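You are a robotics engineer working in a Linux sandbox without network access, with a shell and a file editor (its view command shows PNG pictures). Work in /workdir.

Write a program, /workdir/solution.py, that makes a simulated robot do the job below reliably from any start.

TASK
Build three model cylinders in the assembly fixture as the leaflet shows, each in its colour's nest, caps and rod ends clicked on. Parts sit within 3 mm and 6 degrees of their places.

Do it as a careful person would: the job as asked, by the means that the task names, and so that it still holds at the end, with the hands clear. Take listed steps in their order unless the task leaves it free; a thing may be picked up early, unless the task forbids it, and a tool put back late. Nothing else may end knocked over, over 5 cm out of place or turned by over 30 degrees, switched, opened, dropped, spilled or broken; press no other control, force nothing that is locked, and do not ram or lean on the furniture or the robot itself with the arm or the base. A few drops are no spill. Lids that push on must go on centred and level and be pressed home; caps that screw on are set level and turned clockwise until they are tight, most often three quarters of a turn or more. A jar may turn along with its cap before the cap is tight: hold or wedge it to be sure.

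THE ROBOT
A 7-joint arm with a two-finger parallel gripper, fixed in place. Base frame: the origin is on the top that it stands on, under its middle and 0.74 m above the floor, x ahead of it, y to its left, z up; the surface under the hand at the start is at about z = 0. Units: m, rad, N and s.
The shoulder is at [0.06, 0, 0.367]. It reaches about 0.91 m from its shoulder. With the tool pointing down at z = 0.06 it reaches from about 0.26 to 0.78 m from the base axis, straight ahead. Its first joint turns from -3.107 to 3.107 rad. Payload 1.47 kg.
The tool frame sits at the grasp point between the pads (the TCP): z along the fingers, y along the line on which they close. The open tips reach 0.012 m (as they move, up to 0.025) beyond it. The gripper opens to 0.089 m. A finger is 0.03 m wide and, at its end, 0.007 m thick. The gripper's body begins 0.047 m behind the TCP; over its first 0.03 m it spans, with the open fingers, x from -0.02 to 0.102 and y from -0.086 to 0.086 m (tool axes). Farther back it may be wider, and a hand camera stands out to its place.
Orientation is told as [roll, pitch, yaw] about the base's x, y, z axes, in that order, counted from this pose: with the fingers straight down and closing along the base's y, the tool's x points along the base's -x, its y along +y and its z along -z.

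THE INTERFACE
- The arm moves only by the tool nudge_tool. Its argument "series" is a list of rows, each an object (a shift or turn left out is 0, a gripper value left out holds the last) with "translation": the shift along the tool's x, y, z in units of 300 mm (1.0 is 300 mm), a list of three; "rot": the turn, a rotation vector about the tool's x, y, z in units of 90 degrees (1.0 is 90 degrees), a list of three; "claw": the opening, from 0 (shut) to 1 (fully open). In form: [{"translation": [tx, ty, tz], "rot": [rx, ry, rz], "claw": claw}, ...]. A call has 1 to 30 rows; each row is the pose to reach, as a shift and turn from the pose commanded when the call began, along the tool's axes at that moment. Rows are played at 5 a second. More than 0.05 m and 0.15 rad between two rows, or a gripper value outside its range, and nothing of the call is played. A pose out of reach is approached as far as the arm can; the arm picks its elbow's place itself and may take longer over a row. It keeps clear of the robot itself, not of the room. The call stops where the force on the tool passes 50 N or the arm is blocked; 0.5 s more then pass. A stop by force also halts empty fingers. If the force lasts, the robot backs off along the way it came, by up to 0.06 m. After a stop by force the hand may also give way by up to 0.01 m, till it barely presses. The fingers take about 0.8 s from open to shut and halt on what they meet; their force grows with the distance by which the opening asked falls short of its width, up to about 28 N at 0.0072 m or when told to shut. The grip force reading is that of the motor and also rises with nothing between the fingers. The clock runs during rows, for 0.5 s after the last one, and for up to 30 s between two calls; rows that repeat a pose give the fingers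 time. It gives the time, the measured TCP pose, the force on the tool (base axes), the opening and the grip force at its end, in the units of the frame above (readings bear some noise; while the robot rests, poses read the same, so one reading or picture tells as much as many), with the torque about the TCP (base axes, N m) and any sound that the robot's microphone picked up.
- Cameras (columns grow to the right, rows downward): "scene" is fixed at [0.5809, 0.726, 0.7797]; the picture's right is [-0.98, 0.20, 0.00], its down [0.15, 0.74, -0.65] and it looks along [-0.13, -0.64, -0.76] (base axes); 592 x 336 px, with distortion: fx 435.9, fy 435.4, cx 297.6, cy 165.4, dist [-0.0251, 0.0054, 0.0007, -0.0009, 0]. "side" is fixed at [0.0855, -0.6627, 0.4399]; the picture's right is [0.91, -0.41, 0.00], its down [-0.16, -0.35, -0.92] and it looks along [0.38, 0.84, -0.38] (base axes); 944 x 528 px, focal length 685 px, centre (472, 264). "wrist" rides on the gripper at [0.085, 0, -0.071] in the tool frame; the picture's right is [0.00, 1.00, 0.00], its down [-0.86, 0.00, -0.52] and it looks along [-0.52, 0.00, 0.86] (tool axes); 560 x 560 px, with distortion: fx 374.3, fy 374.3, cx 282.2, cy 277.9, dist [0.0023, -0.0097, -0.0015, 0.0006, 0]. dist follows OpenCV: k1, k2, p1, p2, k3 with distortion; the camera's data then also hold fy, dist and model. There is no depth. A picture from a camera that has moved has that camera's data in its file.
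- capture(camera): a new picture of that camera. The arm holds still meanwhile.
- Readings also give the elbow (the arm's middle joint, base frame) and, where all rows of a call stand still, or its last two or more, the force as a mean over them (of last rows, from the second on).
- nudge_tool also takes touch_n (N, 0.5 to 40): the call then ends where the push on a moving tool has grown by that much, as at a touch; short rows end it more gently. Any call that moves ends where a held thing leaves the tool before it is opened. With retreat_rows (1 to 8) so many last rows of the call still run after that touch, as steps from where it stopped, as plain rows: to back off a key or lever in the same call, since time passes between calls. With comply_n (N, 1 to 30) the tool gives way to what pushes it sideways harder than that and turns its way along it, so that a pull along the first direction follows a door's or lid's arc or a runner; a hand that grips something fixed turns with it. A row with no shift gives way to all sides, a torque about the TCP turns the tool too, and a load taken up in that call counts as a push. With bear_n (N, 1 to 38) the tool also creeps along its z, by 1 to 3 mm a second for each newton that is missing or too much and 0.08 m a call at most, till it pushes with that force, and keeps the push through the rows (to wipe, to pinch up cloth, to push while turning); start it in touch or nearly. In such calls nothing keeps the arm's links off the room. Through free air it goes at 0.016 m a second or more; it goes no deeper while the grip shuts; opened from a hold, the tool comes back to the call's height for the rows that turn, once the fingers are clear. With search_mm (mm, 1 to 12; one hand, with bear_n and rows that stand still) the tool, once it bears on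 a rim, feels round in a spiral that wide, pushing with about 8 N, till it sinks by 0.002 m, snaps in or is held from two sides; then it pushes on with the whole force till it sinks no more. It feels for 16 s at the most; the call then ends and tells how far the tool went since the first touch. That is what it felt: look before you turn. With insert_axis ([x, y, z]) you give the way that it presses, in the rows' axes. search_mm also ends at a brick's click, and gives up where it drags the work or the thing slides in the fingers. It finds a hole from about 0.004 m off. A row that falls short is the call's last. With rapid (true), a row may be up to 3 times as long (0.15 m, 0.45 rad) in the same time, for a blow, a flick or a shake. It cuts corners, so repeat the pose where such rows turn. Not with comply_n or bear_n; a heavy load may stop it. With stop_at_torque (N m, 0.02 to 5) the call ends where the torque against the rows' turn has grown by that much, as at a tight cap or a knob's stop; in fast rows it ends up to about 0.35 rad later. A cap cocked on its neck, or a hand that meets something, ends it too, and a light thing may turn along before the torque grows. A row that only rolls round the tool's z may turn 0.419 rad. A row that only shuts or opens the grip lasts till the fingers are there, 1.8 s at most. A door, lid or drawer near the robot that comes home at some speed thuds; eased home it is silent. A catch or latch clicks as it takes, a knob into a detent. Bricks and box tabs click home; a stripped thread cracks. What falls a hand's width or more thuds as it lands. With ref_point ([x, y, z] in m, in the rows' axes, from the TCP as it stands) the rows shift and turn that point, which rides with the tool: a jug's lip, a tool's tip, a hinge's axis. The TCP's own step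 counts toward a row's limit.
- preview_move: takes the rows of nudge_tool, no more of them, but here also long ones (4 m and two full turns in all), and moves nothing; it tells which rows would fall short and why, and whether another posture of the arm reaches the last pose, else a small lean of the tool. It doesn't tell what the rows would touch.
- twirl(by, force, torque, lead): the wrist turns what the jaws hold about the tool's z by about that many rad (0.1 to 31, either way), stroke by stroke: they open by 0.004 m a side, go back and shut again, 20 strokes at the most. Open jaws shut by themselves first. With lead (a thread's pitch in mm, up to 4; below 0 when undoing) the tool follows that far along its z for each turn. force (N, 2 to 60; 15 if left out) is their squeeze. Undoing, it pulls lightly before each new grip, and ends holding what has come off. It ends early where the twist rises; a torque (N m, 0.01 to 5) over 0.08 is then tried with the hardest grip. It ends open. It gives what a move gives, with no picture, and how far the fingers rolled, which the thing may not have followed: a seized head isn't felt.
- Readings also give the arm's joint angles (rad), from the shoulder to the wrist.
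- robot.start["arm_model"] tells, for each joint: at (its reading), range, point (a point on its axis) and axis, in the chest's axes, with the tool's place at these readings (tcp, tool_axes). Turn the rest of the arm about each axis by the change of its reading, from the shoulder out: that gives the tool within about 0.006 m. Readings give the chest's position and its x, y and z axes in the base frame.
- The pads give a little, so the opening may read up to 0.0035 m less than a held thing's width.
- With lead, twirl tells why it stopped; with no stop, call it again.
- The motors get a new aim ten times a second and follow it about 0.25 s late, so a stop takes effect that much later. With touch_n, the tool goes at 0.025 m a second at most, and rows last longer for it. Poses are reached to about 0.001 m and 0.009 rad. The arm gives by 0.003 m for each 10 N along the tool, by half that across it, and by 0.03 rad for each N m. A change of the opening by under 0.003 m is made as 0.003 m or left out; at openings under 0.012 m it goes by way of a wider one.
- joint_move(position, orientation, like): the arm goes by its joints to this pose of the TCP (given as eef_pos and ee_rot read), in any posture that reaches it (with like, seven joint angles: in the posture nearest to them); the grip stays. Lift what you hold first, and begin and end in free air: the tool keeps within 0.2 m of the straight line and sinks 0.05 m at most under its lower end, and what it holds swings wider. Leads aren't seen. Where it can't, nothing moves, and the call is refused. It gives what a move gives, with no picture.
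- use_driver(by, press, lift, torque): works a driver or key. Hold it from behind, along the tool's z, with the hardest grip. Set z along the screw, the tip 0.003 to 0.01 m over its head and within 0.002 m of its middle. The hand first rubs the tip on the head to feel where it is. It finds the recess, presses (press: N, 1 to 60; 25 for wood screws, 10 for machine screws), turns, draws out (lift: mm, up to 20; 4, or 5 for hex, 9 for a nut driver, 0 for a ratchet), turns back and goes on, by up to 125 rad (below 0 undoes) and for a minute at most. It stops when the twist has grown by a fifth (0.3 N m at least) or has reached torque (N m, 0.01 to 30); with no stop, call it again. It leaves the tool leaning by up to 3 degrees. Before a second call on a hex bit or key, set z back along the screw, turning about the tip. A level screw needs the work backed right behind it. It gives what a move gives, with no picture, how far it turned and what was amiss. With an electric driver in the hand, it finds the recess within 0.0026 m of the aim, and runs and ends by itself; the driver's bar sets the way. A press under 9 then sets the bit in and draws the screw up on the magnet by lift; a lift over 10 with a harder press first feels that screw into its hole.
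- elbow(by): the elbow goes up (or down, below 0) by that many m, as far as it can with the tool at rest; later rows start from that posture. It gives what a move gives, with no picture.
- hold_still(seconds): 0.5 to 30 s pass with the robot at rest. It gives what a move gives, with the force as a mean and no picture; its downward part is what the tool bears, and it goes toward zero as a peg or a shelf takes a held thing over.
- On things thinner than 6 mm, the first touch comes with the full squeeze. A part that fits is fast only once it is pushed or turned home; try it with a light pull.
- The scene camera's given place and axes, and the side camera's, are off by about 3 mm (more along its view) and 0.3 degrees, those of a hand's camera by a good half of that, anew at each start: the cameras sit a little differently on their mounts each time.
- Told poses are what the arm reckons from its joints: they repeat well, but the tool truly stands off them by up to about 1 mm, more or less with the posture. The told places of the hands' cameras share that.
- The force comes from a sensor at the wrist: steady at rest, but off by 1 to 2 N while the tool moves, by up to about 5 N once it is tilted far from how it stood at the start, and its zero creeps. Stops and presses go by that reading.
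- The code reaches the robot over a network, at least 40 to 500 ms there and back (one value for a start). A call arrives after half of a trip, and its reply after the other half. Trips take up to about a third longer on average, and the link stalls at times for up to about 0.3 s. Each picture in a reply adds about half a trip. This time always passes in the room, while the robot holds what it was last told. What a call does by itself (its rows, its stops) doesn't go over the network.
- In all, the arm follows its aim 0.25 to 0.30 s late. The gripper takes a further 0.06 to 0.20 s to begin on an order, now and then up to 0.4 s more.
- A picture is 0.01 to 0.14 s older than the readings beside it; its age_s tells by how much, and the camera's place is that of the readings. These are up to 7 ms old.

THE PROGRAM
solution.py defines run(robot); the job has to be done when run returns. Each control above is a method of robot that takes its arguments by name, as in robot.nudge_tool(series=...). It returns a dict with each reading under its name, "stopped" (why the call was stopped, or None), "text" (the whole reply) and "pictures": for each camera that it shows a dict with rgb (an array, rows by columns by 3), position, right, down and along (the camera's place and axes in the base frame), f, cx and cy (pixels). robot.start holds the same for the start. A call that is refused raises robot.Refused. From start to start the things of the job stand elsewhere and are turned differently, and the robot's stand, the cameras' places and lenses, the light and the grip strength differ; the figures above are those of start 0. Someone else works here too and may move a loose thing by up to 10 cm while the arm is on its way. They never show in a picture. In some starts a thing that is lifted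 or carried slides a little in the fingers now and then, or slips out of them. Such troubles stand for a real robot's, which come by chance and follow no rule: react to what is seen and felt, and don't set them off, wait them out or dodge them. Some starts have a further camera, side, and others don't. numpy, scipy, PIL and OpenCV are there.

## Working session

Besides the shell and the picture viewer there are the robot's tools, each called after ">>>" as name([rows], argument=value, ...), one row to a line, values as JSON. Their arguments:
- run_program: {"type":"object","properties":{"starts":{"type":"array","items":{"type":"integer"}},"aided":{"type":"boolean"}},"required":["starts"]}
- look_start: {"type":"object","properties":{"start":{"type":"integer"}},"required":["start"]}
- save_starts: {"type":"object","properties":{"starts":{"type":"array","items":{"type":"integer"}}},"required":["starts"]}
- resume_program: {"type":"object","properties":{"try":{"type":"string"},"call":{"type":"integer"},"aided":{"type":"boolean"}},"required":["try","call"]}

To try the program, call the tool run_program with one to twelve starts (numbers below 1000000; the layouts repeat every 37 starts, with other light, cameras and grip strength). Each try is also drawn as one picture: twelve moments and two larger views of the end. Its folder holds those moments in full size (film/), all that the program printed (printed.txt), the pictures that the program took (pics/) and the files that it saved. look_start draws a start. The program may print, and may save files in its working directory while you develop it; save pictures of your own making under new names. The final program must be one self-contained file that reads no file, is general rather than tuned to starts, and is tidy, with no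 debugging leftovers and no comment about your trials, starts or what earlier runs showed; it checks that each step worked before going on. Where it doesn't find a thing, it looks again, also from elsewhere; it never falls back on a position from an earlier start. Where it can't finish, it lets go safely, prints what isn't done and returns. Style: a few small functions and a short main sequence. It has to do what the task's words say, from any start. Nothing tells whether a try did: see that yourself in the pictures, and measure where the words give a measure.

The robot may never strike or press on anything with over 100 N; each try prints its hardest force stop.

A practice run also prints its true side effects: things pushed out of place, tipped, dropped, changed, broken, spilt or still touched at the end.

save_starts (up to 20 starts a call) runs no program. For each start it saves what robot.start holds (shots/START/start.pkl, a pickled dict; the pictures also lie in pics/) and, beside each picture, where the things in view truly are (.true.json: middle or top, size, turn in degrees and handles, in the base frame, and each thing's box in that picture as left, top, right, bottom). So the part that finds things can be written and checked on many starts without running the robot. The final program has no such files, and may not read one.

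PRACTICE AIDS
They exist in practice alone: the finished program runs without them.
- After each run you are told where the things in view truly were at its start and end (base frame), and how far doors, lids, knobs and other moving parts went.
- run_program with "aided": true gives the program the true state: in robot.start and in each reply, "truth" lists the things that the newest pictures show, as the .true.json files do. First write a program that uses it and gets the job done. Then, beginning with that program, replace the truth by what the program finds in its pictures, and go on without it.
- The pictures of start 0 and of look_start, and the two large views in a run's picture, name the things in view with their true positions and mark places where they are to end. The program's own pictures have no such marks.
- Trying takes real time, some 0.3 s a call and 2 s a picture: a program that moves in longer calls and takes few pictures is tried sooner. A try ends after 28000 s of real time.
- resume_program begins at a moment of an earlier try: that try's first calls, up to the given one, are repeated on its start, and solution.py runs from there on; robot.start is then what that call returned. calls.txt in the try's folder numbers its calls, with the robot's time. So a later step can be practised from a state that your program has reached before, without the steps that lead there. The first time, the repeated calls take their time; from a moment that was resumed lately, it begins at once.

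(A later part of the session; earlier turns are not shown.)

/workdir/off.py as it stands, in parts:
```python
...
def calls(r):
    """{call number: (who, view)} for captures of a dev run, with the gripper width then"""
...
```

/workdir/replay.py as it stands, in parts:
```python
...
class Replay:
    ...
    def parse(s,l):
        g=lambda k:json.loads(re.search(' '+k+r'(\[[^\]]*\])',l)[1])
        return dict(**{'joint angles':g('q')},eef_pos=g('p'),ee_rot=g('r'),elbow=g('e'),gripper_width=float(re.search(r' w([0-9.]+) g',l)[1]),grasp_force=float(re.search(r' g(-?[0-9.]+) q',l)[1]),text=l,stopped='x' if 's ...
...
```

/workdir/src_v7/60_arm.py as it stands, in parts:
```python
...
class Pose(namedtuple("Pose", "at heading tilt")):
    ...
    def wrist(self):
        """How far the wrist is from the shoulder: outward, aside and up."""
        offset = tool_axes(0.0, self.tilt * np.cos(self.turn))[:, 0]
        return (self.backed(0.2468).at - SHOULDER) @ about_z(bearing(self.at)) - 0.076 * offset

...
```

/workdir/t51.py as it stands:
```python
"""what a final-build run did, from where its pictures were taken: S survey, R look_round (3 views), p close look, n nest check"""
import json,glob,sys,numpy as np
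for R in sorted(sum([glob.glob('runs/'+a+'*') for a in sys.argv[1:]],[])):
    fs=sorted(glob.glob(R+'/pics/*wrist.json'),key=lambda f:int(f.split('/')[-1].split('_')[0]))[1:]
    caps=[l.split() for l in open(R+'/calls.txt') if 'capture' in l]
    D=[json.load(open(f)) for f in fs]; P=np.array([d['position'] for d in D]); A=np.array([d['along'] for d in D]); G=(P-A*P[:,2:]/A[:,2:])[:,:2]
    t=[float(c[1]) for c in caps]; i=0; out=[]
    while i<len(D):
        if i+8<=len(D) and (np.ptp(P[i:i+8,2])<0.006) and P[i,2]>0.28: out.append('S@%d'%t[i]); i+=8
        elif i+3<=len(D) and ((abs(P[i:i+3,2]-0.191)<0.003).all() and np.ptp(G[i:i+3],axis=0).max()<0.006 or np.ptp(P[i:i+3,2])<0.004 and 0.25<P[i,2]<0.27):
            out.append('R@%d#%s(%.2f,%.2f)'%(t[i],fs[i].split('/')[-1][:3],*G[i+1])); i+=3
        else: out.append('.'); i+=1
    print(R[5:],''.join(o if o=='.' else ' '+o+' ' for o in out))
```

>>> run_program(starts=[26,27,28,29,30,31])

```text
start 26: the program ran to its end; ended at 863 s after 366 calls; force stops 0; side effects: none; picture: runs/045_start26/film.png
truly, at the start (base frame, m): red housing middle [0.593, 0.474, 0.013], turned 41.0 degrees; large piston middle [0.696, 0.365, 0.024], turned 25.0 degrees; short spring middle [0.581, 0.064, 0.006], turned -164.0 degrees; black housing middle [0.393, 0.262, 0.013], turned -114.0 degrees; small piston middle [0.631, 0.165, 0.024], turned 128.0 degrees; short spring middle [0.703, 0.226, 0.006], turned -117.0 degrees; silver housing middle [0.796, 0.19, 0.013], turned -20.0 degrees; large piston middle [0.482, 0.007, 0.024], turned 66.0 degrees; short spring middle [0.671, 0.103, 0.006], turned 142.0 degrees; blue cap middle [0.409, -0.204, 0.006], turned 160.0 degrees; rod end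 middle [0.384, 0.153, 0.009], turned 107.0 degrees; blue cap middle [0.448, 0.199, 0.006], turned -139.0 degrees; rod end middle [0.268, 0.124, 0.009], turned -135.0 degrees; blue cap middle [0.457, -0.06, 0.006], turned 35.0 degrees; rod end middle [0.323, 0.018, 0.009], turned -5.0 degrees
truly, at the end (base frame, m): red housing middle [0.564, 0.178, 0.022], turned -47.0 degrees; large piston middle [0.564, 0.178, 0.037], turned -52.0 degrees; short spring middle [0.565, 0.179, 0.025], turned 133.0 degrees; black housing middle [0.511, 0.125, 0.022], turned 165.0 degrees; small piston middle [0.511, 0.125, 0.037], turned 69.0 degrees; short spring middle [0.458, 0.072, 0.025], turned 165.0 degrees; silver housing middle [0.458, 0.072, 0.022], turned -79.0 degrees; large piston middle [0.458, 0.072, 0.037], turned 22.0 degrees; short spring middle [0.51, 0.124, 0.025], turned 98.0 degrees; blue cap middle [0.564, 0.178, 0.038], turned 147.0 degrees; rod end middle [0.511, 0.125, 0.061], turned 33.0 degrees; blue cap middle [0.458, 0.072, 0.037], turned 132.0 degrees; rod end middle [0.564, 0.178, 0.061], turned 151.0 degrees; blue cap middle [0.511, 0.125, 0.037], turned -2.0 degrees; rod end middle [0.458, 0.072, 0.062], turned -58.0 degrees; leaflet middle [0.732, -0.096, 0.133], turned -135.0 degrees
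All three cylinders are built.

start 27: the program ran to its end; ended at 696 s after 368 calls; force stops 0; side effects: none; picture: runs/045_start27/film.png
truly, at the start (base frame, m): red housing middle [0.622, 0.307, 0.013], turned 13.0 degrees; large piston middle [0.636, 0.181, 0.024], turned -83.0 degrees; short spring middle [0.298, 0.025, 0.006], turned 76.0 degrees; black housing middle [0.643, 0.054, 0.013], turned 14.0 degrees; small piston middle [0.789, 0.158, 0.024], turned 100.0 degrees; short spring middle [0.306, -0.121, 0.006], turned -28.0 degrees; silver housing middle [0.374, -0.103, 0.013], turned -151.0 degrees; large piston middle [0.472, 0.193, 0.024], turned 130.0 degrees; short spring middle [0.514, 0.007, 0.006], turned -37.0 degrees; blue cap middle [0.484, -0.122, 0.006], turned 120.0 degrees; rod end middle [0.167, 0.042, 0.009], turned -150.0 degrees; blue cap middle [0.385, 0.143, 0.006], turned 161.0 degrees; rod end middle [0.315, -0.034, 0.009], turned 64.0 degrees; blue cap middle [0.425, -0.056, 0.006], turned 32.0 degrees; rod end middle [0.537, 0.047, 0.009], turned -130.0 degrees
truly, at the end (base frame, m): red housing middle [0.528, 0.143, 0.022], turned -64.0 degrees; large piston middle [0.423, 0.037, 0.037], turned -143.0 degrees; short spring middle [0.475, 0.089, 0.025], turned 31.0 degrees; black housing middle [0.475, 0.09, 0.022], turned -38.0 degrees; small piston middle [0.476, 0.09, 0.037], turned 38.0 degrees; short spring middle [0.423, 0.035, 0.025], turned -40.0 degrees; silver housing middle [0.422, 0.037, 0.022], turned 179.0 degrees; large piston middle [0.529, 0.142, 0.037], turned 67.0 degrees; short spring middle [0.528, 0.141, 0.025], turned -76.0 degrees; blue cap middle [0.529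, 0.143, 0.038], turned 89.0 degrees; rod end middle [0.476, 0.09, 0.061], turned 149.0 degrees; blue cap middle [0.422, 0.037, 0.037], turned 94.0 degrees; rod end middle [0.423, 0.036, 0.062], turned 26.0 degrees; blue cap middle [0.476, 0.09, 0.038], turned 24.0 degrees; rod end middle [0.529, 0.142, 0.061], turned -159.0 degrees; leaflet middle [0.679, -0.139, 0.133], turned -134.0 degrees
All three cylinders are built.

start 28: the program ran to its end; ended at 840 s after 408 calls; force stops 0; side effects: none; picture: runs/045_start28/film.png
truly, at the start (base frame, m): red housing middle [0.588, 0.457, 0.013], turned -23.0 degrees; large piston middle [0.629, 0.089, 0.024], turned -63.0 degrees; short spring middle [0.359, 0.298, 0.006], turned -131.0 degrees; black housing middle [0.711, 0.393, 0.013], turned 87.0 degrees; small piston middle [0.735, 0.202, 0.024], turned -88.0 degrees; short spring middle [0.624, 0.287, 0.006], turned -102.0 degrees; silver housing middle [0.592, 0.365, 0.013], turned 45.0 degrees; large piston middle [0.752, 0.325, 0.024], turned 159.0 degrees; short spring middle [0.324, 0.128, 0.006], turned -132.0 degrees; blue cap middle [0.249, -0.03, 0.006], turned -156.0 degrees; rod end middle [0.415, -0.046, 0.009], turned -13.0 degrees; blue cap middle [0.293, 0.064, 0.006], turned -14.0 degrees; rod end middle [0.52, -0.03, 0.009], turned 109.0 degrees; blue cap middle [0.472, 0.289, 0.006], turned -21.0 degrees; rod end middle [0.561, 0.08, 0.009], turned 110.0 degrees
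truly, at the end (base frame, m): red housing middle [0.529, 0.213, 0.022], turned -104.0 degrees; large piston middle [0.422, 0.108, 0.037], turned -115.0 degrees; short spring middle [0.475, 0.16, 0.025], turned 129.0 degrees; black housing middle [0.476, 0.16, 0.022], turned 7.0 degrees; small piston middle [0.475, 0.16, 0.037], turned -147.0 degrees; short spring middle [0.53, 0.212, 0.025], turned -172.0 degrees; silver housing middle [0.422, 0.108, 0.022], turned -36.0 degrees; large piston middle [0.529, 0.213, 0.037], turned 97.0 degrees; short spring middle [0.422, 0.107, 0.025], turned 168.0 degrees; blue cap middle [0.422, 0.108, 0.037], turned 169.0 degrees; rod end middle [0.529, 0.213, 0.061], turned -58.0 degrees; blue cap middle [0.529, 0.213, 0.037], turned -73.0 degrees; rod end middle [0.422, 0.108, 0.062], turned 66.0 degrees; blue cap middle [0.476, 0.16, 0.037], turned -58.0 degrees; rod end middle [0.475, 0.16, 0.061], turned 57.0 degrees; leaflet middle [0.697, -0.06, 0.133], turned -135.0 degrees
All three cylinders are built.

start 29: the program ran to its end; ended at 741 s after 393 calls; force stops 0; side effects: none; picture: runs/045_start29/film.png
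truly, at the start (base frame, m): red housing middle [0.853, 0.154, 0.013], turned 7.0 degrees; large piston middle [0.723, 0.111, 0.024], turned 18.0 degrees; short spring middle [0.534, 0.368, 0.006], turned -159.0 degrees; black housing middle [0.757, 0.246, 0.013], turned -25.0 degrees; small piston middle [0.512, 0.282, 0.024], turned -108.0 degrees; short spring middle [0.621, 0.305, 0.006], turned 127.0 degrees; silver housing middle [0.431, 0.322, 0.013], turned 110.0 degrees; large piston middle [0.583, 0.478, 0.024], turned 117.0 degrees; short spring middle [0.793, 0.196, 0.006], turned -42.0 degrees; blue cap middle [0.462, -0.135, 0.006], turned 9.0 degrees; rod end middle [0.397, -0.016, 0.009], turned 172.0 degrees; blue cap middle [0.431, 0.212, 0.006], turned -44.0 degrees; rod end middle [0.473, -0.234, 0.009], turned -107.0 degrees; blue cap middle [0.357, 0.089, 0.006], turned 33.0 degrees; rod end middle [0.652, 0.176, 0.009], turned 11.0 degrees
truly, at the end (base frame, m): red housing middle [0.599, 0.213, 0.022], turned -21.0 degrees; large piston middle [0.599, 0.214, 0.037], turned -41.0 degrees; short spring middle [0.547, 0.16, 0.025], turned 121.0 degrees; black housing middle [0.546, 0.16, 0.022], turned -95.0 degrees; small piston middle [0.546, 0.161, 0.037], turned 178.0 degrees; short spring middle [0.599, 0.213, 0.025], turned 59.0 degrees; silver housing middle [0.493, 0.107, 0.022], turned 28.0 degrees; large piston middle [0.493, 0.107, 0.037], turned 28.0 degrees; short spring middle [0.494, 0.107, 0.025], turned -110.0 degrees; blue cap middle [0.546, 0.16, 0.038], turned -21.0 degrees; rod end middle [0.547, 0.16, 0.062], turned 127.0 degrees; blue cap middle [0.493, 0.107, 0.037], turned -119.0 degrees; rod end middle [0.493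, 0.107, 0.061], turned -114.0 degrees; blue cap middle [0.599, 0.213, 0.037], turned -28.0 degrees; rod end middle [0.599, 0.214, 0.062], turned 3.0 degrees; leaflet middle [0.72, -0.093, 0.133], turned -134.0 degrees
All three cylinders are built.

start 30: the program ran to its end; ended at 733 s after 362 calls; force stops 0; side effects: none; picture: runs/045_start30/film.png
truly, at the start (base frame, m): red housing middle [0.539, -0.067, 0.013], turned -152.0 degrees; large piston middle [0.678, 0.073, 0.024], turned 105.0 degrees; short spring middle [0.752, 0.185, 0.006], turned 88.0 degrees; black housing middle [0.38, 0.347, 0.013], turned -156.0 degrees; small piston middle [0.566, 0.112, 0.024], turned 6.0 degrees; short spring middle [0.499, -0.105, 0.006], turned -32.0 degrees; silver housing middle [0.614, 0.15, 0.013], turned 106.0 degrees; large piston middle [0.771, 0.28, 0.024], turned -104.0 degrees; short spring middle [0.411, 0.125, 0.006], turned -177.0 degrees; blue cap middle [0.249, -0.254, 0.006], turned -154.0 degrees; rod end middle [0.472, -0.025, 0.009], turned -168.0 degrees; blue cap middle [0.209, 0.024, 0.006], turned 41.0 degrees; rod end middle [0.364, 0.15, 0.009], turned 109.0 degrees; blue cap middle [0.355, 0.078, 0.006], turned 102.0 degrees; rod end middle [0.278, 0.102, 0.009], turned -56.0 degrees
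truly, at the end (base frame, m): red housing middle [0.493, 0.107, 0.022], turned 171.0 degrees; large piston middle [0.493, 0.108, 0.037], turned 53.0 degrees; short spring middle [0.494, 0.107, 0.025], turned 25.0 degrees; black housing middle [0.441, 0.055, 0.022], turned 118.0 degrees; small piston middle [0.441, 0.055, 0.037], turned -45.0 degrees; short spring middle [0.441, 0.054, 0.025], turned -53.0 degrees; silver housing middle [0.387, 0.002, 0.022], turned 45.0 degrees; large piston middle [0.388, 0.002, 0.037], turned -171.0 degrees; short spring middle [0.389, 0.0, 0.025], turned 176.0 degrees; blue cap middle [0.441, 0.055, 0.037], turned -142.0 degrees; rod end middle [0.493, 0.108, 0.062], turned 148.0 degrees; blue cap middle [0.493, 0.107, 0.037], turned -14.0 degrees; rod end middle [0.441, 0.055, 0.061], turned 34.0 degrees; blue cap middle [0.387, 0.002, 0.037], turned 95.0 degrees; rod end middle [0.388, 0.002, 0.061], turned -121.0 degrees; leaflet middle [0.662, -0.167, 0.133], turned -135.0 degrees
All three cylinders are built.

start 31: the program ran to its end; ended at 758 s after 399 calls; force stops 0; side effects: none; picture: runs/045_start31/film.png
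truly, at the start (base frame, m): red housing middle [0.717, 0.419, 0.013], turned 101.0 degrees; large piston middle [0.591, 0.4, 0.024], turned 7.0 degrees; short spring middle [0.723, 0.308, 0.006], turned -87.0 degrees; black housing middle [0.711, 0.128, 0.013], turned 104.0 degrees; small piston middle [0.658, 0.274, 0.024], turned 9.0 degrees; short spring middle [0.657, 0.208, 0.006], turned -109.0 degrees; silver housing middle [0.622, 0.104, 0.013], turned 109.0 degrees; large piston middle [0.487, 0.198, 0.024], turned 63.0 degrees; short spring middle [0.4, -0.034, 0.006], turned 26.0 degrees; blue cap middle [0.436, -0.182, 0.006], turned 132.0 degrees; rod end middle [0.37, 0.223, 0.009], turned -111.0 degrees; blue cap middle [0.495, -0.063, 0.006], turned -46.0 degrees; rod end middle [0.539, 0.076, 0.009], turned -173.0 degrees; blue cap middle [0.324, -0.163, 0.006], turned 42.0 degrees; rod end middle [0.358, 0.036, 0.009], turned -52.0 degrees; leaflet middle [0.732, -0.096, 0.133], turned -135.0 degrees
truly, at the end (base frame, m): red housing middle [0.564, 0.178, 0.022], turned 56.0 degrees; large piston middle [0.458, 0.072, 0.037], turned -80.0 degrees; short spring middle [0.457, 0.072, 0.025], turned -151.0 degrees; black housing middle [0.511, 0.125, 0.022], turned 52.0 degrees; small piston middle [0.511, 0.126, 0.037], turned -78.0 degrees; short spring middle [0.565, 0.178, 0.025], turned 179.0 degrees; silver housing middle [0.458, 0.072, 0.022], turned 56.0 degrees; large piston middle [0.564, 0.178, 0.037], turned -4.0 degrees; short spring middle [0.511, 0.124, 0.025], turned -5.0 degrees; blue cap middle [0.511, 0.125, 0.037], turned 109.0 degrees; rod end middle [0.511, 0.126, 0.061], turned 165.0 degrees; blue cap middle [0.458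, 0.072, 0.037], turned -84.0 degrees; rod end middle [0.564, 0.179, 0.062], turned -175.0 degrees; blue cap middle [0.564, 0.178, 0.038], turned 27.0 degrees; rod end middle [0.458, 0.072, 0.061], turned -105.0 degrees; leaflet middle [0.732, -0.096, 0.133], turned -135.0 degrees
All three cylinders are built.
```

>>> run_program(starts=[32,33,34,35,36])

```text
start 32: the program ran to its end; ended at 733 s after 386 calls; force stops 0; side effects: none; picture: runs/046_start32/film.png
truly, at the start (base frame, m): red housing middle [0.705, 0.209, 0.013], turned -42.0 degrees; large piston middle [0.641, 0.33, 0.024], turned -144.0 degrees; short spring middle [0.413, 0.172, 0.006], turned -70.0 degrees; black housing middle [0.82, 0.241, 0.013], turned 80.0 degrees; small piston middle [0.443, 0.273, 0.024], turned 60.0 degrees; short spring middle [0.651, 0.419, 0.006], turned 135.0 degrees; silver housing middle [0.859, 0.173, 0.013], turned 7.0 degrees; large piston middle [0.635, 0.157, 0.024], turned 6.0 degrees; short spring middle [0.604, 0.078, 0.006], turned -112.0 degrees; blue cap middle [0.293, 0.017, 0.006], turned 132.0 degrees; rod end middle [0.313, -0.132, 0.009], turned -104.0 degrees; blue cap middle [0.551, -0.026, 0.006], turned 116.0 degrees; rod end middle [0.579, 0.041, 0.009], turned 55.0 degrees; blue cap middle [0.307, 0.284, 0.006], turned -157.0 degrees; rod end middle [0.332, -0.192, 0.009], turned -70.0 degrees
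truly, at the end (base frame, m): red housing middle [0.564, 0.178, 0.022], turned -102.0 degrees; large piston middle [0.564, 0.178, 0.037], turned 146.0 degrees; short spring middle [0.512, 0.124, 0.025], turned -129.0 degrees; black housing middle [0.511, 0.125, 0.022], turned 32.0 degrees; small piston middle [0.511, 0.125, 0.037], turned -12.0 degrees; short spring middle [0.458, 0.072, 0.025], turned 76.0 degrees; silver housing middle [0.458, 0.072, 0.022], turned -21.0 degrees; large piston middle [0.458, 0.072, 0.037], turned -44.0 degrees; short spring middle [0.564, 0.177, 0.025], turned -160.0 degrees; blue cap middle [0.564, 0.178, 0.037], turned 79.0 degrees; rod end middle [0.511, 0.125, 0.061], turned -119.0 degrees; blue cap middle [0.511, 0.125, 0.037], turned 74.0 degrees; rod end middle [0.458, 0.072, 0.061], turned 1.0 degrees; blue cap middle [0.458, 0.072, 0.037], turned 103.0 degrees; rod end middle [0.565, 0.178, 0.062], turned -78.0 degrees; leaflet middle [0.717, -0.079, 0.133], turned -136.0 degrees
All three cylinders are built.

start 33: the program ran to its end; ended at 859 s after 407 calls; force stops 0; side effects: none; picture: runs/046_start33/film.png
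truly, at the start (base frame, m): red housing middle [0.402, 0.31, 0.013], turned 172.0 degrees; large piston middle [0.545, 0.263, 0.024], turned 28.0 degrees; short spring middle [0.681, 0.114, 0.006], turned -40.0 degrees; black housing middle [0.797, 0.195, 0.013], turned -75.0 degrees; small piston middle [0.746, 0.238, 0.024], turned -47.0 degrees; short spring middle [0.537, 0.059, 0.006], turned -111.0 degrees; silver housing middle [0.761, 0.388, 0.013], turned -104.0 degrees; large piston middle [0.69, 0.293, 0.024], turned 67.0 degrees; short spring middle [0.607, 0.079, 0.006], turned -31.0 degrees; blue cap middle [0.376, -0.029, 0.006], turned -76.0 degrees; rod end middle [0.336, 0.262, 0.009], turned 125.0 degrees; blue cap middle [0.468, -0.008, 0.006], turned -18.0 degrees; rod end middle [0.364, 0.091, 0.009], turned 85.0 degrees; blue cap middle [0.356, 0.165, 0.006], turned 18.0 degrees; rod end middle [0.662, 0.057, 0.009], turned 73.0 degrees
truly, at the end (base frame, m): red housing middle [0.599, 0.213, 0.022], turned 88.0 degrees; large piston middle [0.493, 0.107, 0.037], turned -47.0 degrees; short spring middle [0.6, 0.213, 0.025], turned -76.0 degrees; black housing middle [0.546, 0.16, 0.022], turned -127.0 degrees; small piston middle [0.546, 0.16, 0.037], turned -101.0 degrees; short spring middle [0.547, 0.16, 0.025], turned -106.0 degrees; silver housing middle [0.493, 0.107, 0.022], turned -178.0 degrees; large piston middle [0.599, 0.214, 0.037], turned 8.0 degrees; short spring middle [0.493, 0.106, 0.025], turned -74.0 degrees; blue cap middle [0.599, 0.213, 0.038], turned -107.0 degrees; rod end middle [0.493, 0.107, 0.061], turned 36.0 degrees; blue cap middle [0.494, 0.108, 0.038], turned -67.0 degrees; rod end middle [0.546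, 0.16, 0.061], turned 27.0 degrees; blue cap middle [0.546, 0.16, 0.037], turned -56.0 degrees; rod end middle [0.599, 0.214, 0.061], turned 19.0 degrees; leaflet middle [0.768, -0.06, 0.133], turned -135.0 degrees
All three cylinders are built.

start 34: the program ran to its end; ended at 794 s after 412 calls; force stops 0; side effects: none; picture: runs/046_start34/film.png
truly, at the start (base frame, m): red housing middle [0.572, 0.118, 0.013], turned 49.0 degrees; large piston middle [0.324, 0.327, 0.024], turned -149.0 degrees; short spring middle [0.593, 0.339, 0.006], turned 125.0 degrees; black housing middle [0.581, 0.274, 0.013], turned -96.0 degrees; small piston middle [0.786, 0.233, 0.024], turned 115.0 degrees; short spring middle [0.646, 0.433, 0.006], turned 67.0 degrees; silver housing middle [0.294, 0.189, 0.013], turned -53.0 degrees; large piston middle [0.611, 0.188, 0.024], turned -81.0 degrees; short spring middle [0.257, 0.005, 0.006], turned 109.0 degrees; blue cap middle [0.269, -0.158, 0.006], turned 86.0 degrees; rod end middle [0.339, -0.012, 0.009], turned -155.0 degrees; blue cap middle [0.43, -0.019, 0.006], turned 107.0 degrees; rod end middle [0.382, 0.053, 0.009], turned 39.0 degrees; blue cap middle [0.346, 0.24, 0.006], turned 141.0 degrees; rod end middle [0.253, 0.117, 0.009], turned 26.0 degrees
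truly, at the end (base frame, m): red housing middle [0.458, 0.214, 0.022], turned -12.0 degrees; large piston middle [0.352, 0.107, 0.037], turned 114.0 degrees; short spring middle [0.405, 0.161, 0.025], turned 58.0 degrees; black housing middle [0.405, 0.16, 0.022], turned -170.0 degrees; small piston middle [0.405, 0.16, 0.037], turned 56.0 degrees; short spring middle [0.459, 0.214, 0.025], turned -3.0 degrees; silver housing middle [0.352, 0.108, 0.022], turned -135.0 degrees; large piston middle [0.459, 0.214, 0.037], turned -146.0 degrees; short spring middle [0.352, 0.106, 0.025], turned 63.0 degrees; blue cap middle [0.405, 0.16, 0.037], turned 78.0 degrees; rod end middle [0.352, 0.107, 0.061], turned 160.0 degrees; blue cap middle [0.352, 0.108, 0.037], turned 62.0 degrees; rod end middle [0.406, 0.16, 0.062], turned 38.0 degrees; blue cap middle [0.458, 0.214, 0.037], turned 58.0 degrees; rod end middle [0.459, 0.214, 0.062], turned -49.0 degrees; leaflet middle [0.612, -0.058, 0.133], turned -135.0 degrees
All three cylinders are built.

start 35: the program ran to its end; ended at 835 s after 390 calls; force stops 0; side effects: none; picture: runs/046_start35/film.png
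truly, at the start (base frame, m): red housing middle [0.571, 0.017, 0.013], turned -144.0 degrees; large piston middle [0.442, 0.259, 0.024], turned 0.0 degrees; short spring middle [0.292, 0.047, 0.006], turned 90.0 degrees; black housing middle [0.841, 0.103, 0.013], turned 133.0 degrees; small piston middle [0.355, 0.236, 0.024], turned 165.0 degrees; short spring middle [0.434, 0.141, 0.006], turned 1.0 degrees; silver housing middle [0.737, 0.355, 0.013], turned 105.0 degrees; large piston middle [0.698, 0.147, 0.024], turned -92.0 degrees; short spring middle [0.667, 0.224, 0.006], turned 58.0 degrees; blue cap middle [0.316, -0.126, 0.006], turned -22.0 degrees; rod end middle [0.482, 0.012, 0.009], turned 173.0 degrees; blue cap middle [0.549, -0.058, 0.006], turned 126.0 degrees; rod end middle [0.321, 0.158, 0.009], turned -150.0 degrees; blue cap middle [0.6, 0.074, 0.006], turned -52.0 degrees; rod end middle [0.369, -0.26, 0.009], turned -66.0 degrees; leaflet middle [0.697, -0.131, 0.133], turned -135.0 degrees
truly, at the end (base frame, m): red housing middle [0.528, 0.142, 0.022], turned 178.0 degrees; large piston middle [0.529, 0.142, 0.037], turned -71.0 degrees; short spring middle [0.529, 0.141, 0.025], turned 35.0 degrees; black housing middle [0.476, 0.09, 0.022], turned 119.0 degrees; small piston middle [0.476, 0.09, 0.037], turned 80.0 degrees; short spring middle [0.476, 0.089, 0.025], turned -4.0 degrees; silver housing middle [0.422, 0.037, 0.022], turned 48.0 degrees; large piston middle [0.422, 0.036, 0.037], turned -126.0 degrees; short spring middle [0.423, 0.037, 0.025], turned 16.0 degrees; blue cap middle [0.528, 0.142, 0.037], turned -57.0 degrees; rod end middle [0.529, 0.142, 0.062], turned 174.0 degrees; blue cap middle [0.422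, 0.037, 0.037], turned 97.0 degrees; rod end middle [0.476, 0.09, 0.061], turned 136.0 degrees; blue cap middle [0.476, 0.09, 0.037], turned -104.0 degrees; rod end middle [0.422, 0.036, 0.061], turned -77.0 degrees; leaflet middle [0.697, -0.131, 0.133], turned -135.0 degrees
All three cylinders are built.

start 36: the program ran to its end; ended at 688 s after 376 calls; force stops 0; side effects: none; picture: runs/046_start36/film.png
truly, at the start (base frame, m): red housing middle [0.536, -0.248, 0.013], turned -35.0 degrees; large piston middle [0.518, -0.424, 0.024], turned 104.0 degrees; short spring middle [0.285, -0.322, 0.006], turned -88.0 degrees; black housing middle [0.76, -0.421, 0.013], turned 161.0 degrees; small piston middle [0.532, -0.043, 0.024], turned 55.0 degrees; short spring middle [0.187, -0.298, 0.006], turned -91.0 degrees; silver housing middle [0.304, -0.133, 0.013], turned -51.0 degrees; large piston middle [0.551, -0.33, 0.024], turned -75.0 degrees; short spring middle [0.548, -0.128, 0.006], turned -9.0 degrees; blue cap middle [0.218, -0.107, 0.006], turned 74.0 degrees; rod end middle [0.223, -0.395, 0.009], turned -158.0 degrees; blue cap middle [0.13, -0.322, 0.006], turned -83.0 degrees; rod end middle [0.044, -0.304, 0.009], turned -164.0 degrees; blue cap middle [0.435, -0.385, 0.006], turned 149.0 degrees; rod end middle [0.064, -0.202, 0.009], turned -91.0 degrees; leaflet middle [0.358, -0.576, 0.133], turned -178.0 degrees
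truly, at the end (base frame, m): red housing middle [0.425, -0.273, 0.022], turned -97.0 degrees; large piston middle [0.275, -0.273, 0.037], turned 60.0 degrees; short spring middle [0.424, -0.273, 0.025], turned -93.0 degrees; black housing middle [0.35, -0.273, 0.022], turned 99.0 degrees; small piston middle [0.35, -0.273, 0.037], turned -28.0 degrees; short spring middle [0.274, -0.274, 0.025], turned -119.0 degrees; silver housing middle [0.275, -0.273, 0.022], turned -111.0 degrees; large piston middle [0.425, -0.273, 0.037], turned -127.0 degrees; short spring middle [0.35, -0.274, 0.025], turned -96.0 degrees; blue cap middle [0.425, -0.273, 0.037], turned 23.0 degrees; rod end middle [0.275, -0.273, 0.061], turned -178.0 degrees; blue cap middle [0.275, -0.273, 0.038], turned -99.0 degrees; rod end middle [0.35, -0.273, 0.061], turned -163.0 degrees; blue cap middle [0.35, -0.273, 0.037], turned 105.0 degrees; rod end middle [0.425, -0.273, 0.061], turned -106.0 degrees; leaflet middle [0.358, -0.576, 0.133], turned -178.0 degrees
All three cylinders are built.
```

```bash
cd /workdir && python3 t51.py 045 046; ls runs/045_start26 runs/045_start26/film; cat runs/045_start26/printed.txt; cmp solution.py runs/046_start36/solution.py && echo same
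```

```text
045_start26 ........ S@41 ........ R@219#119(0.70,0.17) ..... R@311#162(0.64,0.31) .......................................
045_start27 ........ S@34 ............... R@207#141(0.70,0.15) ........ R@305#193(0.51,0.01) ....................... R@589#356(0.32,0.11) ......
045_start28 ........ S@34 ..... R@116#085(0.65,0.35) .. R@161#112(0.55,0.43) ........ R@285#177(0.66,0.23) ............................. R@615#351(0.34,-0.07) ............
045_start29 ........ S@33 .. R@100#076(0.66,0.10) ..... R@189#128(0.69,0.13) .......................... R@456#284(0.70,0.15) .....................
045_start30 ........ S@34 ................... R@260#169(0.67,0.25) ............... R@445#267(0.33,-0.09) ..................
045_start31 ........ S@31 .. R@87#065(0.63,0.32) ............... R@258#168(0.54,0.28) ...... R@335#211(0.59,0.40) ............ R@469#284(0.67,0.25) .....................
046_start32 ........ S@30 ..... R@108#084(0.68,0.21) ..... R@190#137(0.69,0.17) ....................... R@411#269(0.61,0.37) .....................
046_start33 ........ S@36 ..... R@135#095(0.62,0.32) ..... R@229#147(0.62,0.34) ......... R@345#210(0.69,0.19) ......................... R@630#354(0.47,-0.01) ............
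046_start34 ........ S@36 ............... R@225#152(0.67,0.23) .......... R@347#217(0.57,0.39) ........ R@482#291(0.43,0.05) .....................
046_start35 ........ S@38 ..... R@137#100(0.67,0.09) ..... R@227#152(0.63,0.33) .......................... R@499#293(0.47,-0.04) ..................
046_start36 ............ S@52 ..... R@141#107(0.61,-0.35) ............................. R@425#273(0.31,-0.13) ..................
runs/045_start26:
calls.txt
film
film.png
pics
printed.txt
solution.py

runs/045_start26/film:
00_0s.png
01_38s.png
02_64s.png
03_101s.png
04_148s.png
05_219s.png
06_272s.png
07_384s.png
08_479s.png
09_663s.png
10_778s.png
11_863s.png
All three cylinders are built.
same
```

```bash
cd /workdir && cat > t54.py <<'E'
import json,glob,sys,numpy as np,cv2,subprocess,re
ev=[('045_start27',305),('045_start28',161),('045_start28',615),('045_start31',258),('045_start31',335),('046_start33',630),('046_start34',482),('046_start35',499),('046_start36',425),('045_start26',311)]
rows=[]
for R,t0 in ev:
    R='runs/'+R
    fs=sorted(glob.glob(R+'/pics/*wrist.json'),key=lambda f:int(f.split('/')[-1].split('_')[0]))[1:]
    L=[l.split() for l in open(R+'/calls.txt')]; caps=[l for l in L if l[3]=='capture']
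    i=next(k for k,c in enumerate(caps) if int(float(c[1]))==t0)
    a,b=int(caps[i-1][0]),int(caps[i][0])
    print(R[5:],t0,[(l[3][:5],round(float(l[1])-float(L[int(l[0])-2][1]),1)) for l in L[a:b-1]])
    ims=[cv2.resize(cv2.imread(fs[k][:-5]+'.png'),(280,280),interpolation=cv2.INTER_AREA) for k in (i-2,i-1,i,i+1,i+4)]
    cv2.putText(ims[0],R[9:]+' @%d'%t0,(3,16),0,0.55,(0,0,255),2); rows.append(np.hstack(ims))
cv2.imwrite('pics/l.png',np.vstack(rows[:5])); cv2.imwrite('pics/l2.png',np.vstack(rows[5:]))
E
python3 t54.py
```

```text
045_start27 305 [('nudge', 8.3), ('nudge', 2.5)]
045_start28 161 [('previ', 1.7), ('nudge', 4.7), ('nudge', 1.9), ('nudge', 1.3), ('nudge', 3.5), ('nudge', 3.0), ('nudge', 1.1), ('nudge', 2.0), ('nudge', 1.3), ('nudge', 3.4), ('nudge', 3.2), ('joint', 1.4)]
045_start28 615 [('previ', 1.2), ('nudge', 4.1), ('nudge', 2.0), ('nudge', 2.1), ('nudge', 2.3), ('nudge', 2.9), ('nudge', 1.4), ('nudge', 1.9), ('nudge', 2.0), ('nudge', 3.0), ('nudge', 3.0)]
045_start31 258 [('nudge', 5.1), ('nudge', 1.3), ('nudge', 1.2), ('nudge', 2.2), ('nudge', 1.2), ('nudge', 2.2), ('nudge', 2.0)]
045_start31 335 [('nudge', 4.7), ('nudge', 1.2), ('nudge', 1.2), ('nudge', 1.8), ('nudge', 2.6), ('joint', 1.3), ('nudge', 2.6)]
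046_start33 630 [('nudge', 5.8), ('nudge', 1.6), ('nudge', 1.6), ('nudge', 1.9), ('nudge', 1.4), ('nudge', 2.9), ('nudge', 2.7)]
046_start34 482 [('previ', 1.3), ('nudge', 2.3), ('nudge', 2.1), ('nudge', 4.1), ('nudge', 1.6), ('nudge', 2.1), ('nudge', 3.1), ('nudge', 2.6), ('nudge', 3.1), ('nudge', 1.1), ('nudge', 2.2), ('nudge', 1.9), ('nudge', 3.0), ('nudge', 3.0)]
046_start35 499 [('nudge', 4.9), ('nudge', 1.9), ('nudge', 1.5), ('nudge', 3.0), ('nudge', 1.6), ('nudge', 3.4), ('joint', 2.0)]
046_start36 425 [('previ', 1.0), ('nudge', 4.3), ('nudge', 1.8), ('nudge', 2.0), ('nudge', 2.3), ('nudge', 2.9), ('nudge', 1.1), ('nudge', 1.8), ('nudge', 1.9), ('nudge', 2.9), ('nudge', 2.9)]
045_start26 311 [('nudge', 7.0), ('nudge', 1.7), ('nudge', 1.6), ('nudge', 2.5), ('nudge', 3.2), ('nudge', 1.7), ('nudge', 2.5), ('nudge', 3.2), ('nudge', 3.3)]
```

View /workdir/pics/l.png

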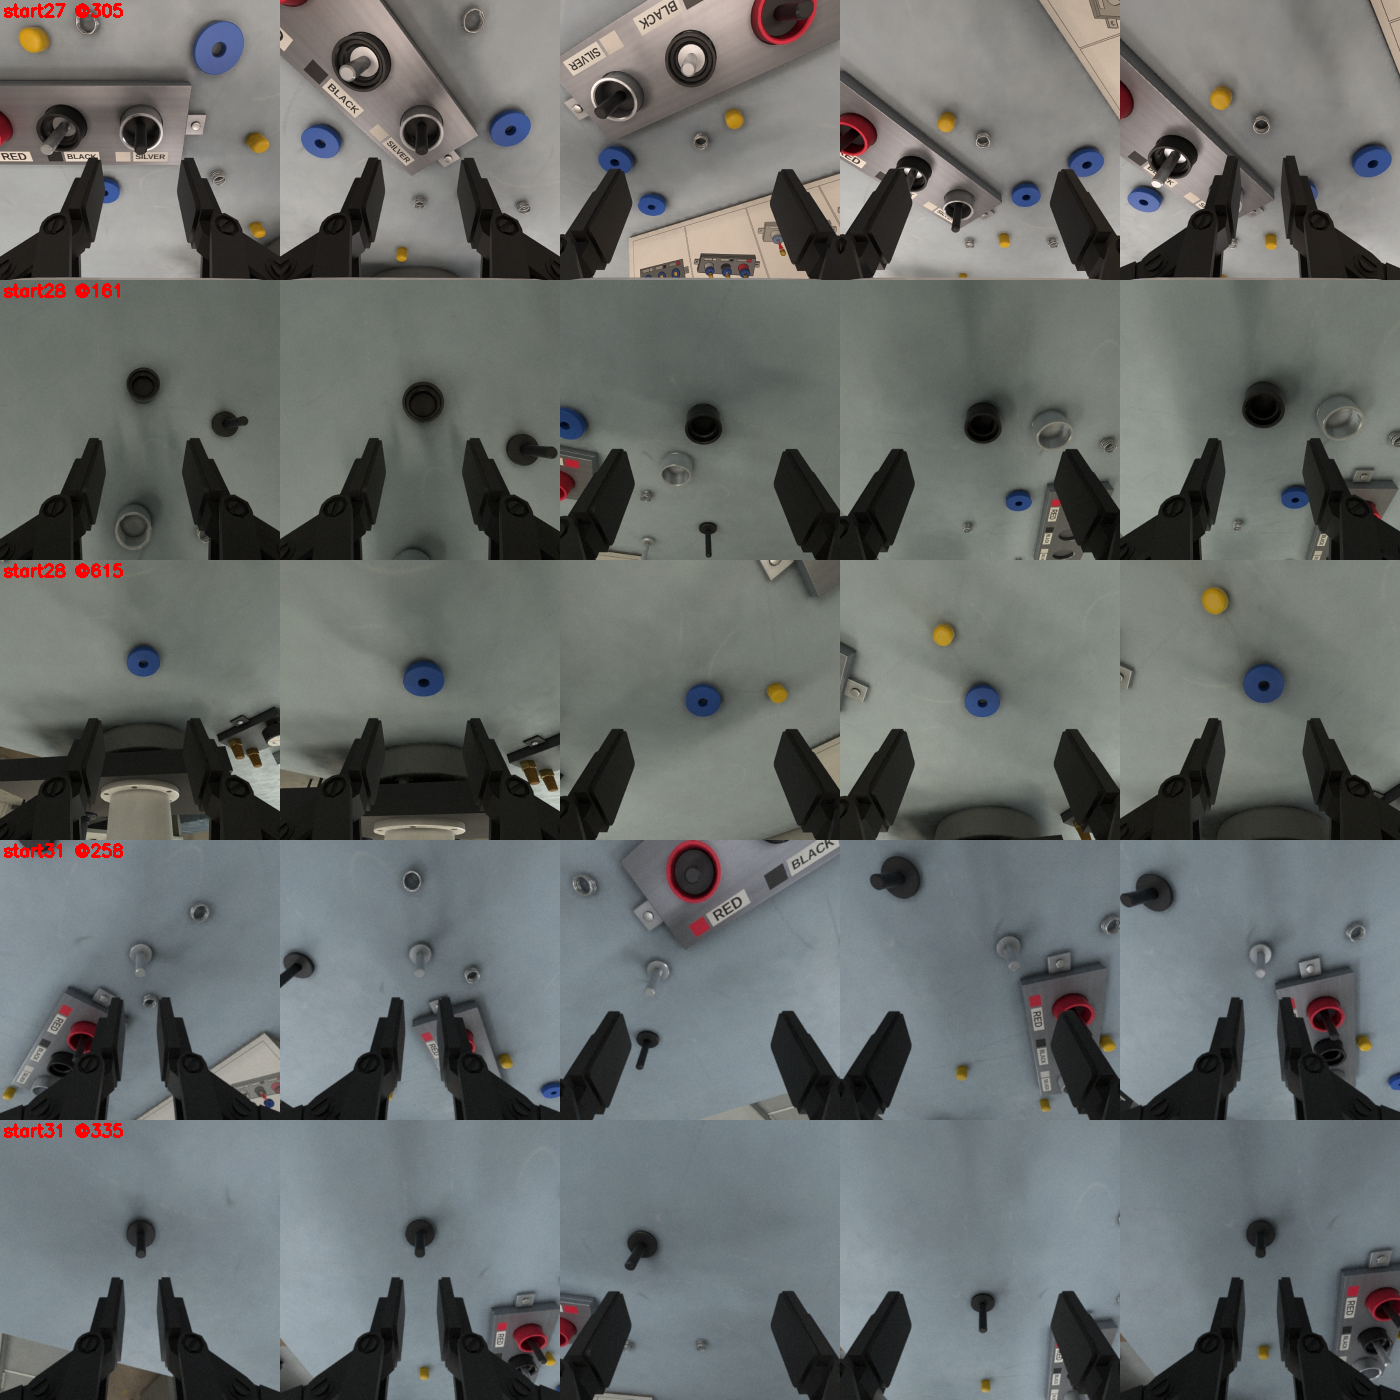

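View /workdir/pics/l2.png

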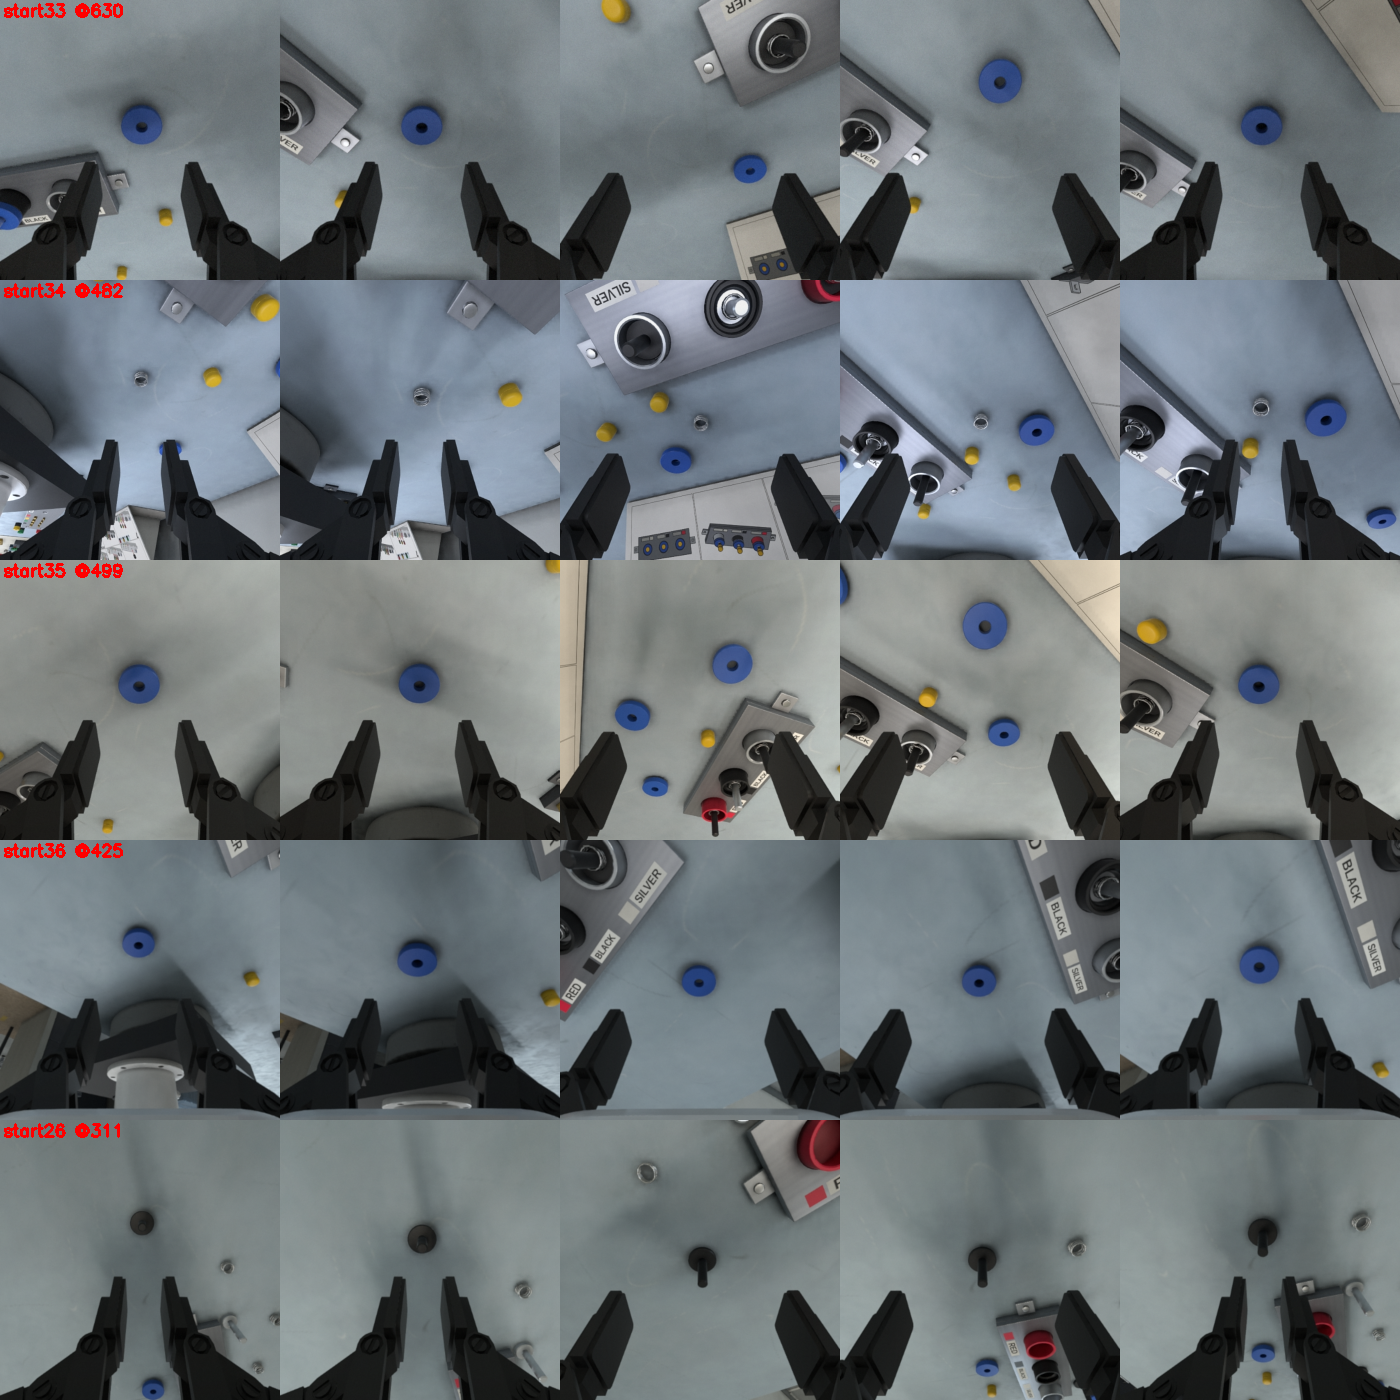

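```bash
cd /workdir && ls -l --time-style=full-iso solution.py && wc -l solution.py && python3 -c "import ast;ast.parse(open('solution.py').read());print('parses')" && grep -nE "dbg|truth|open\(|pickle|imwrite|imread|np\.load|np\.save" solution.py; echo "grep rc=$?"
```

```text
-rw-r--r-- 1 agent agent 65154 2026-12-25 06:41:57.938301726 +0000 solution.py
1335 solution.py
parses
grep rc=1
```

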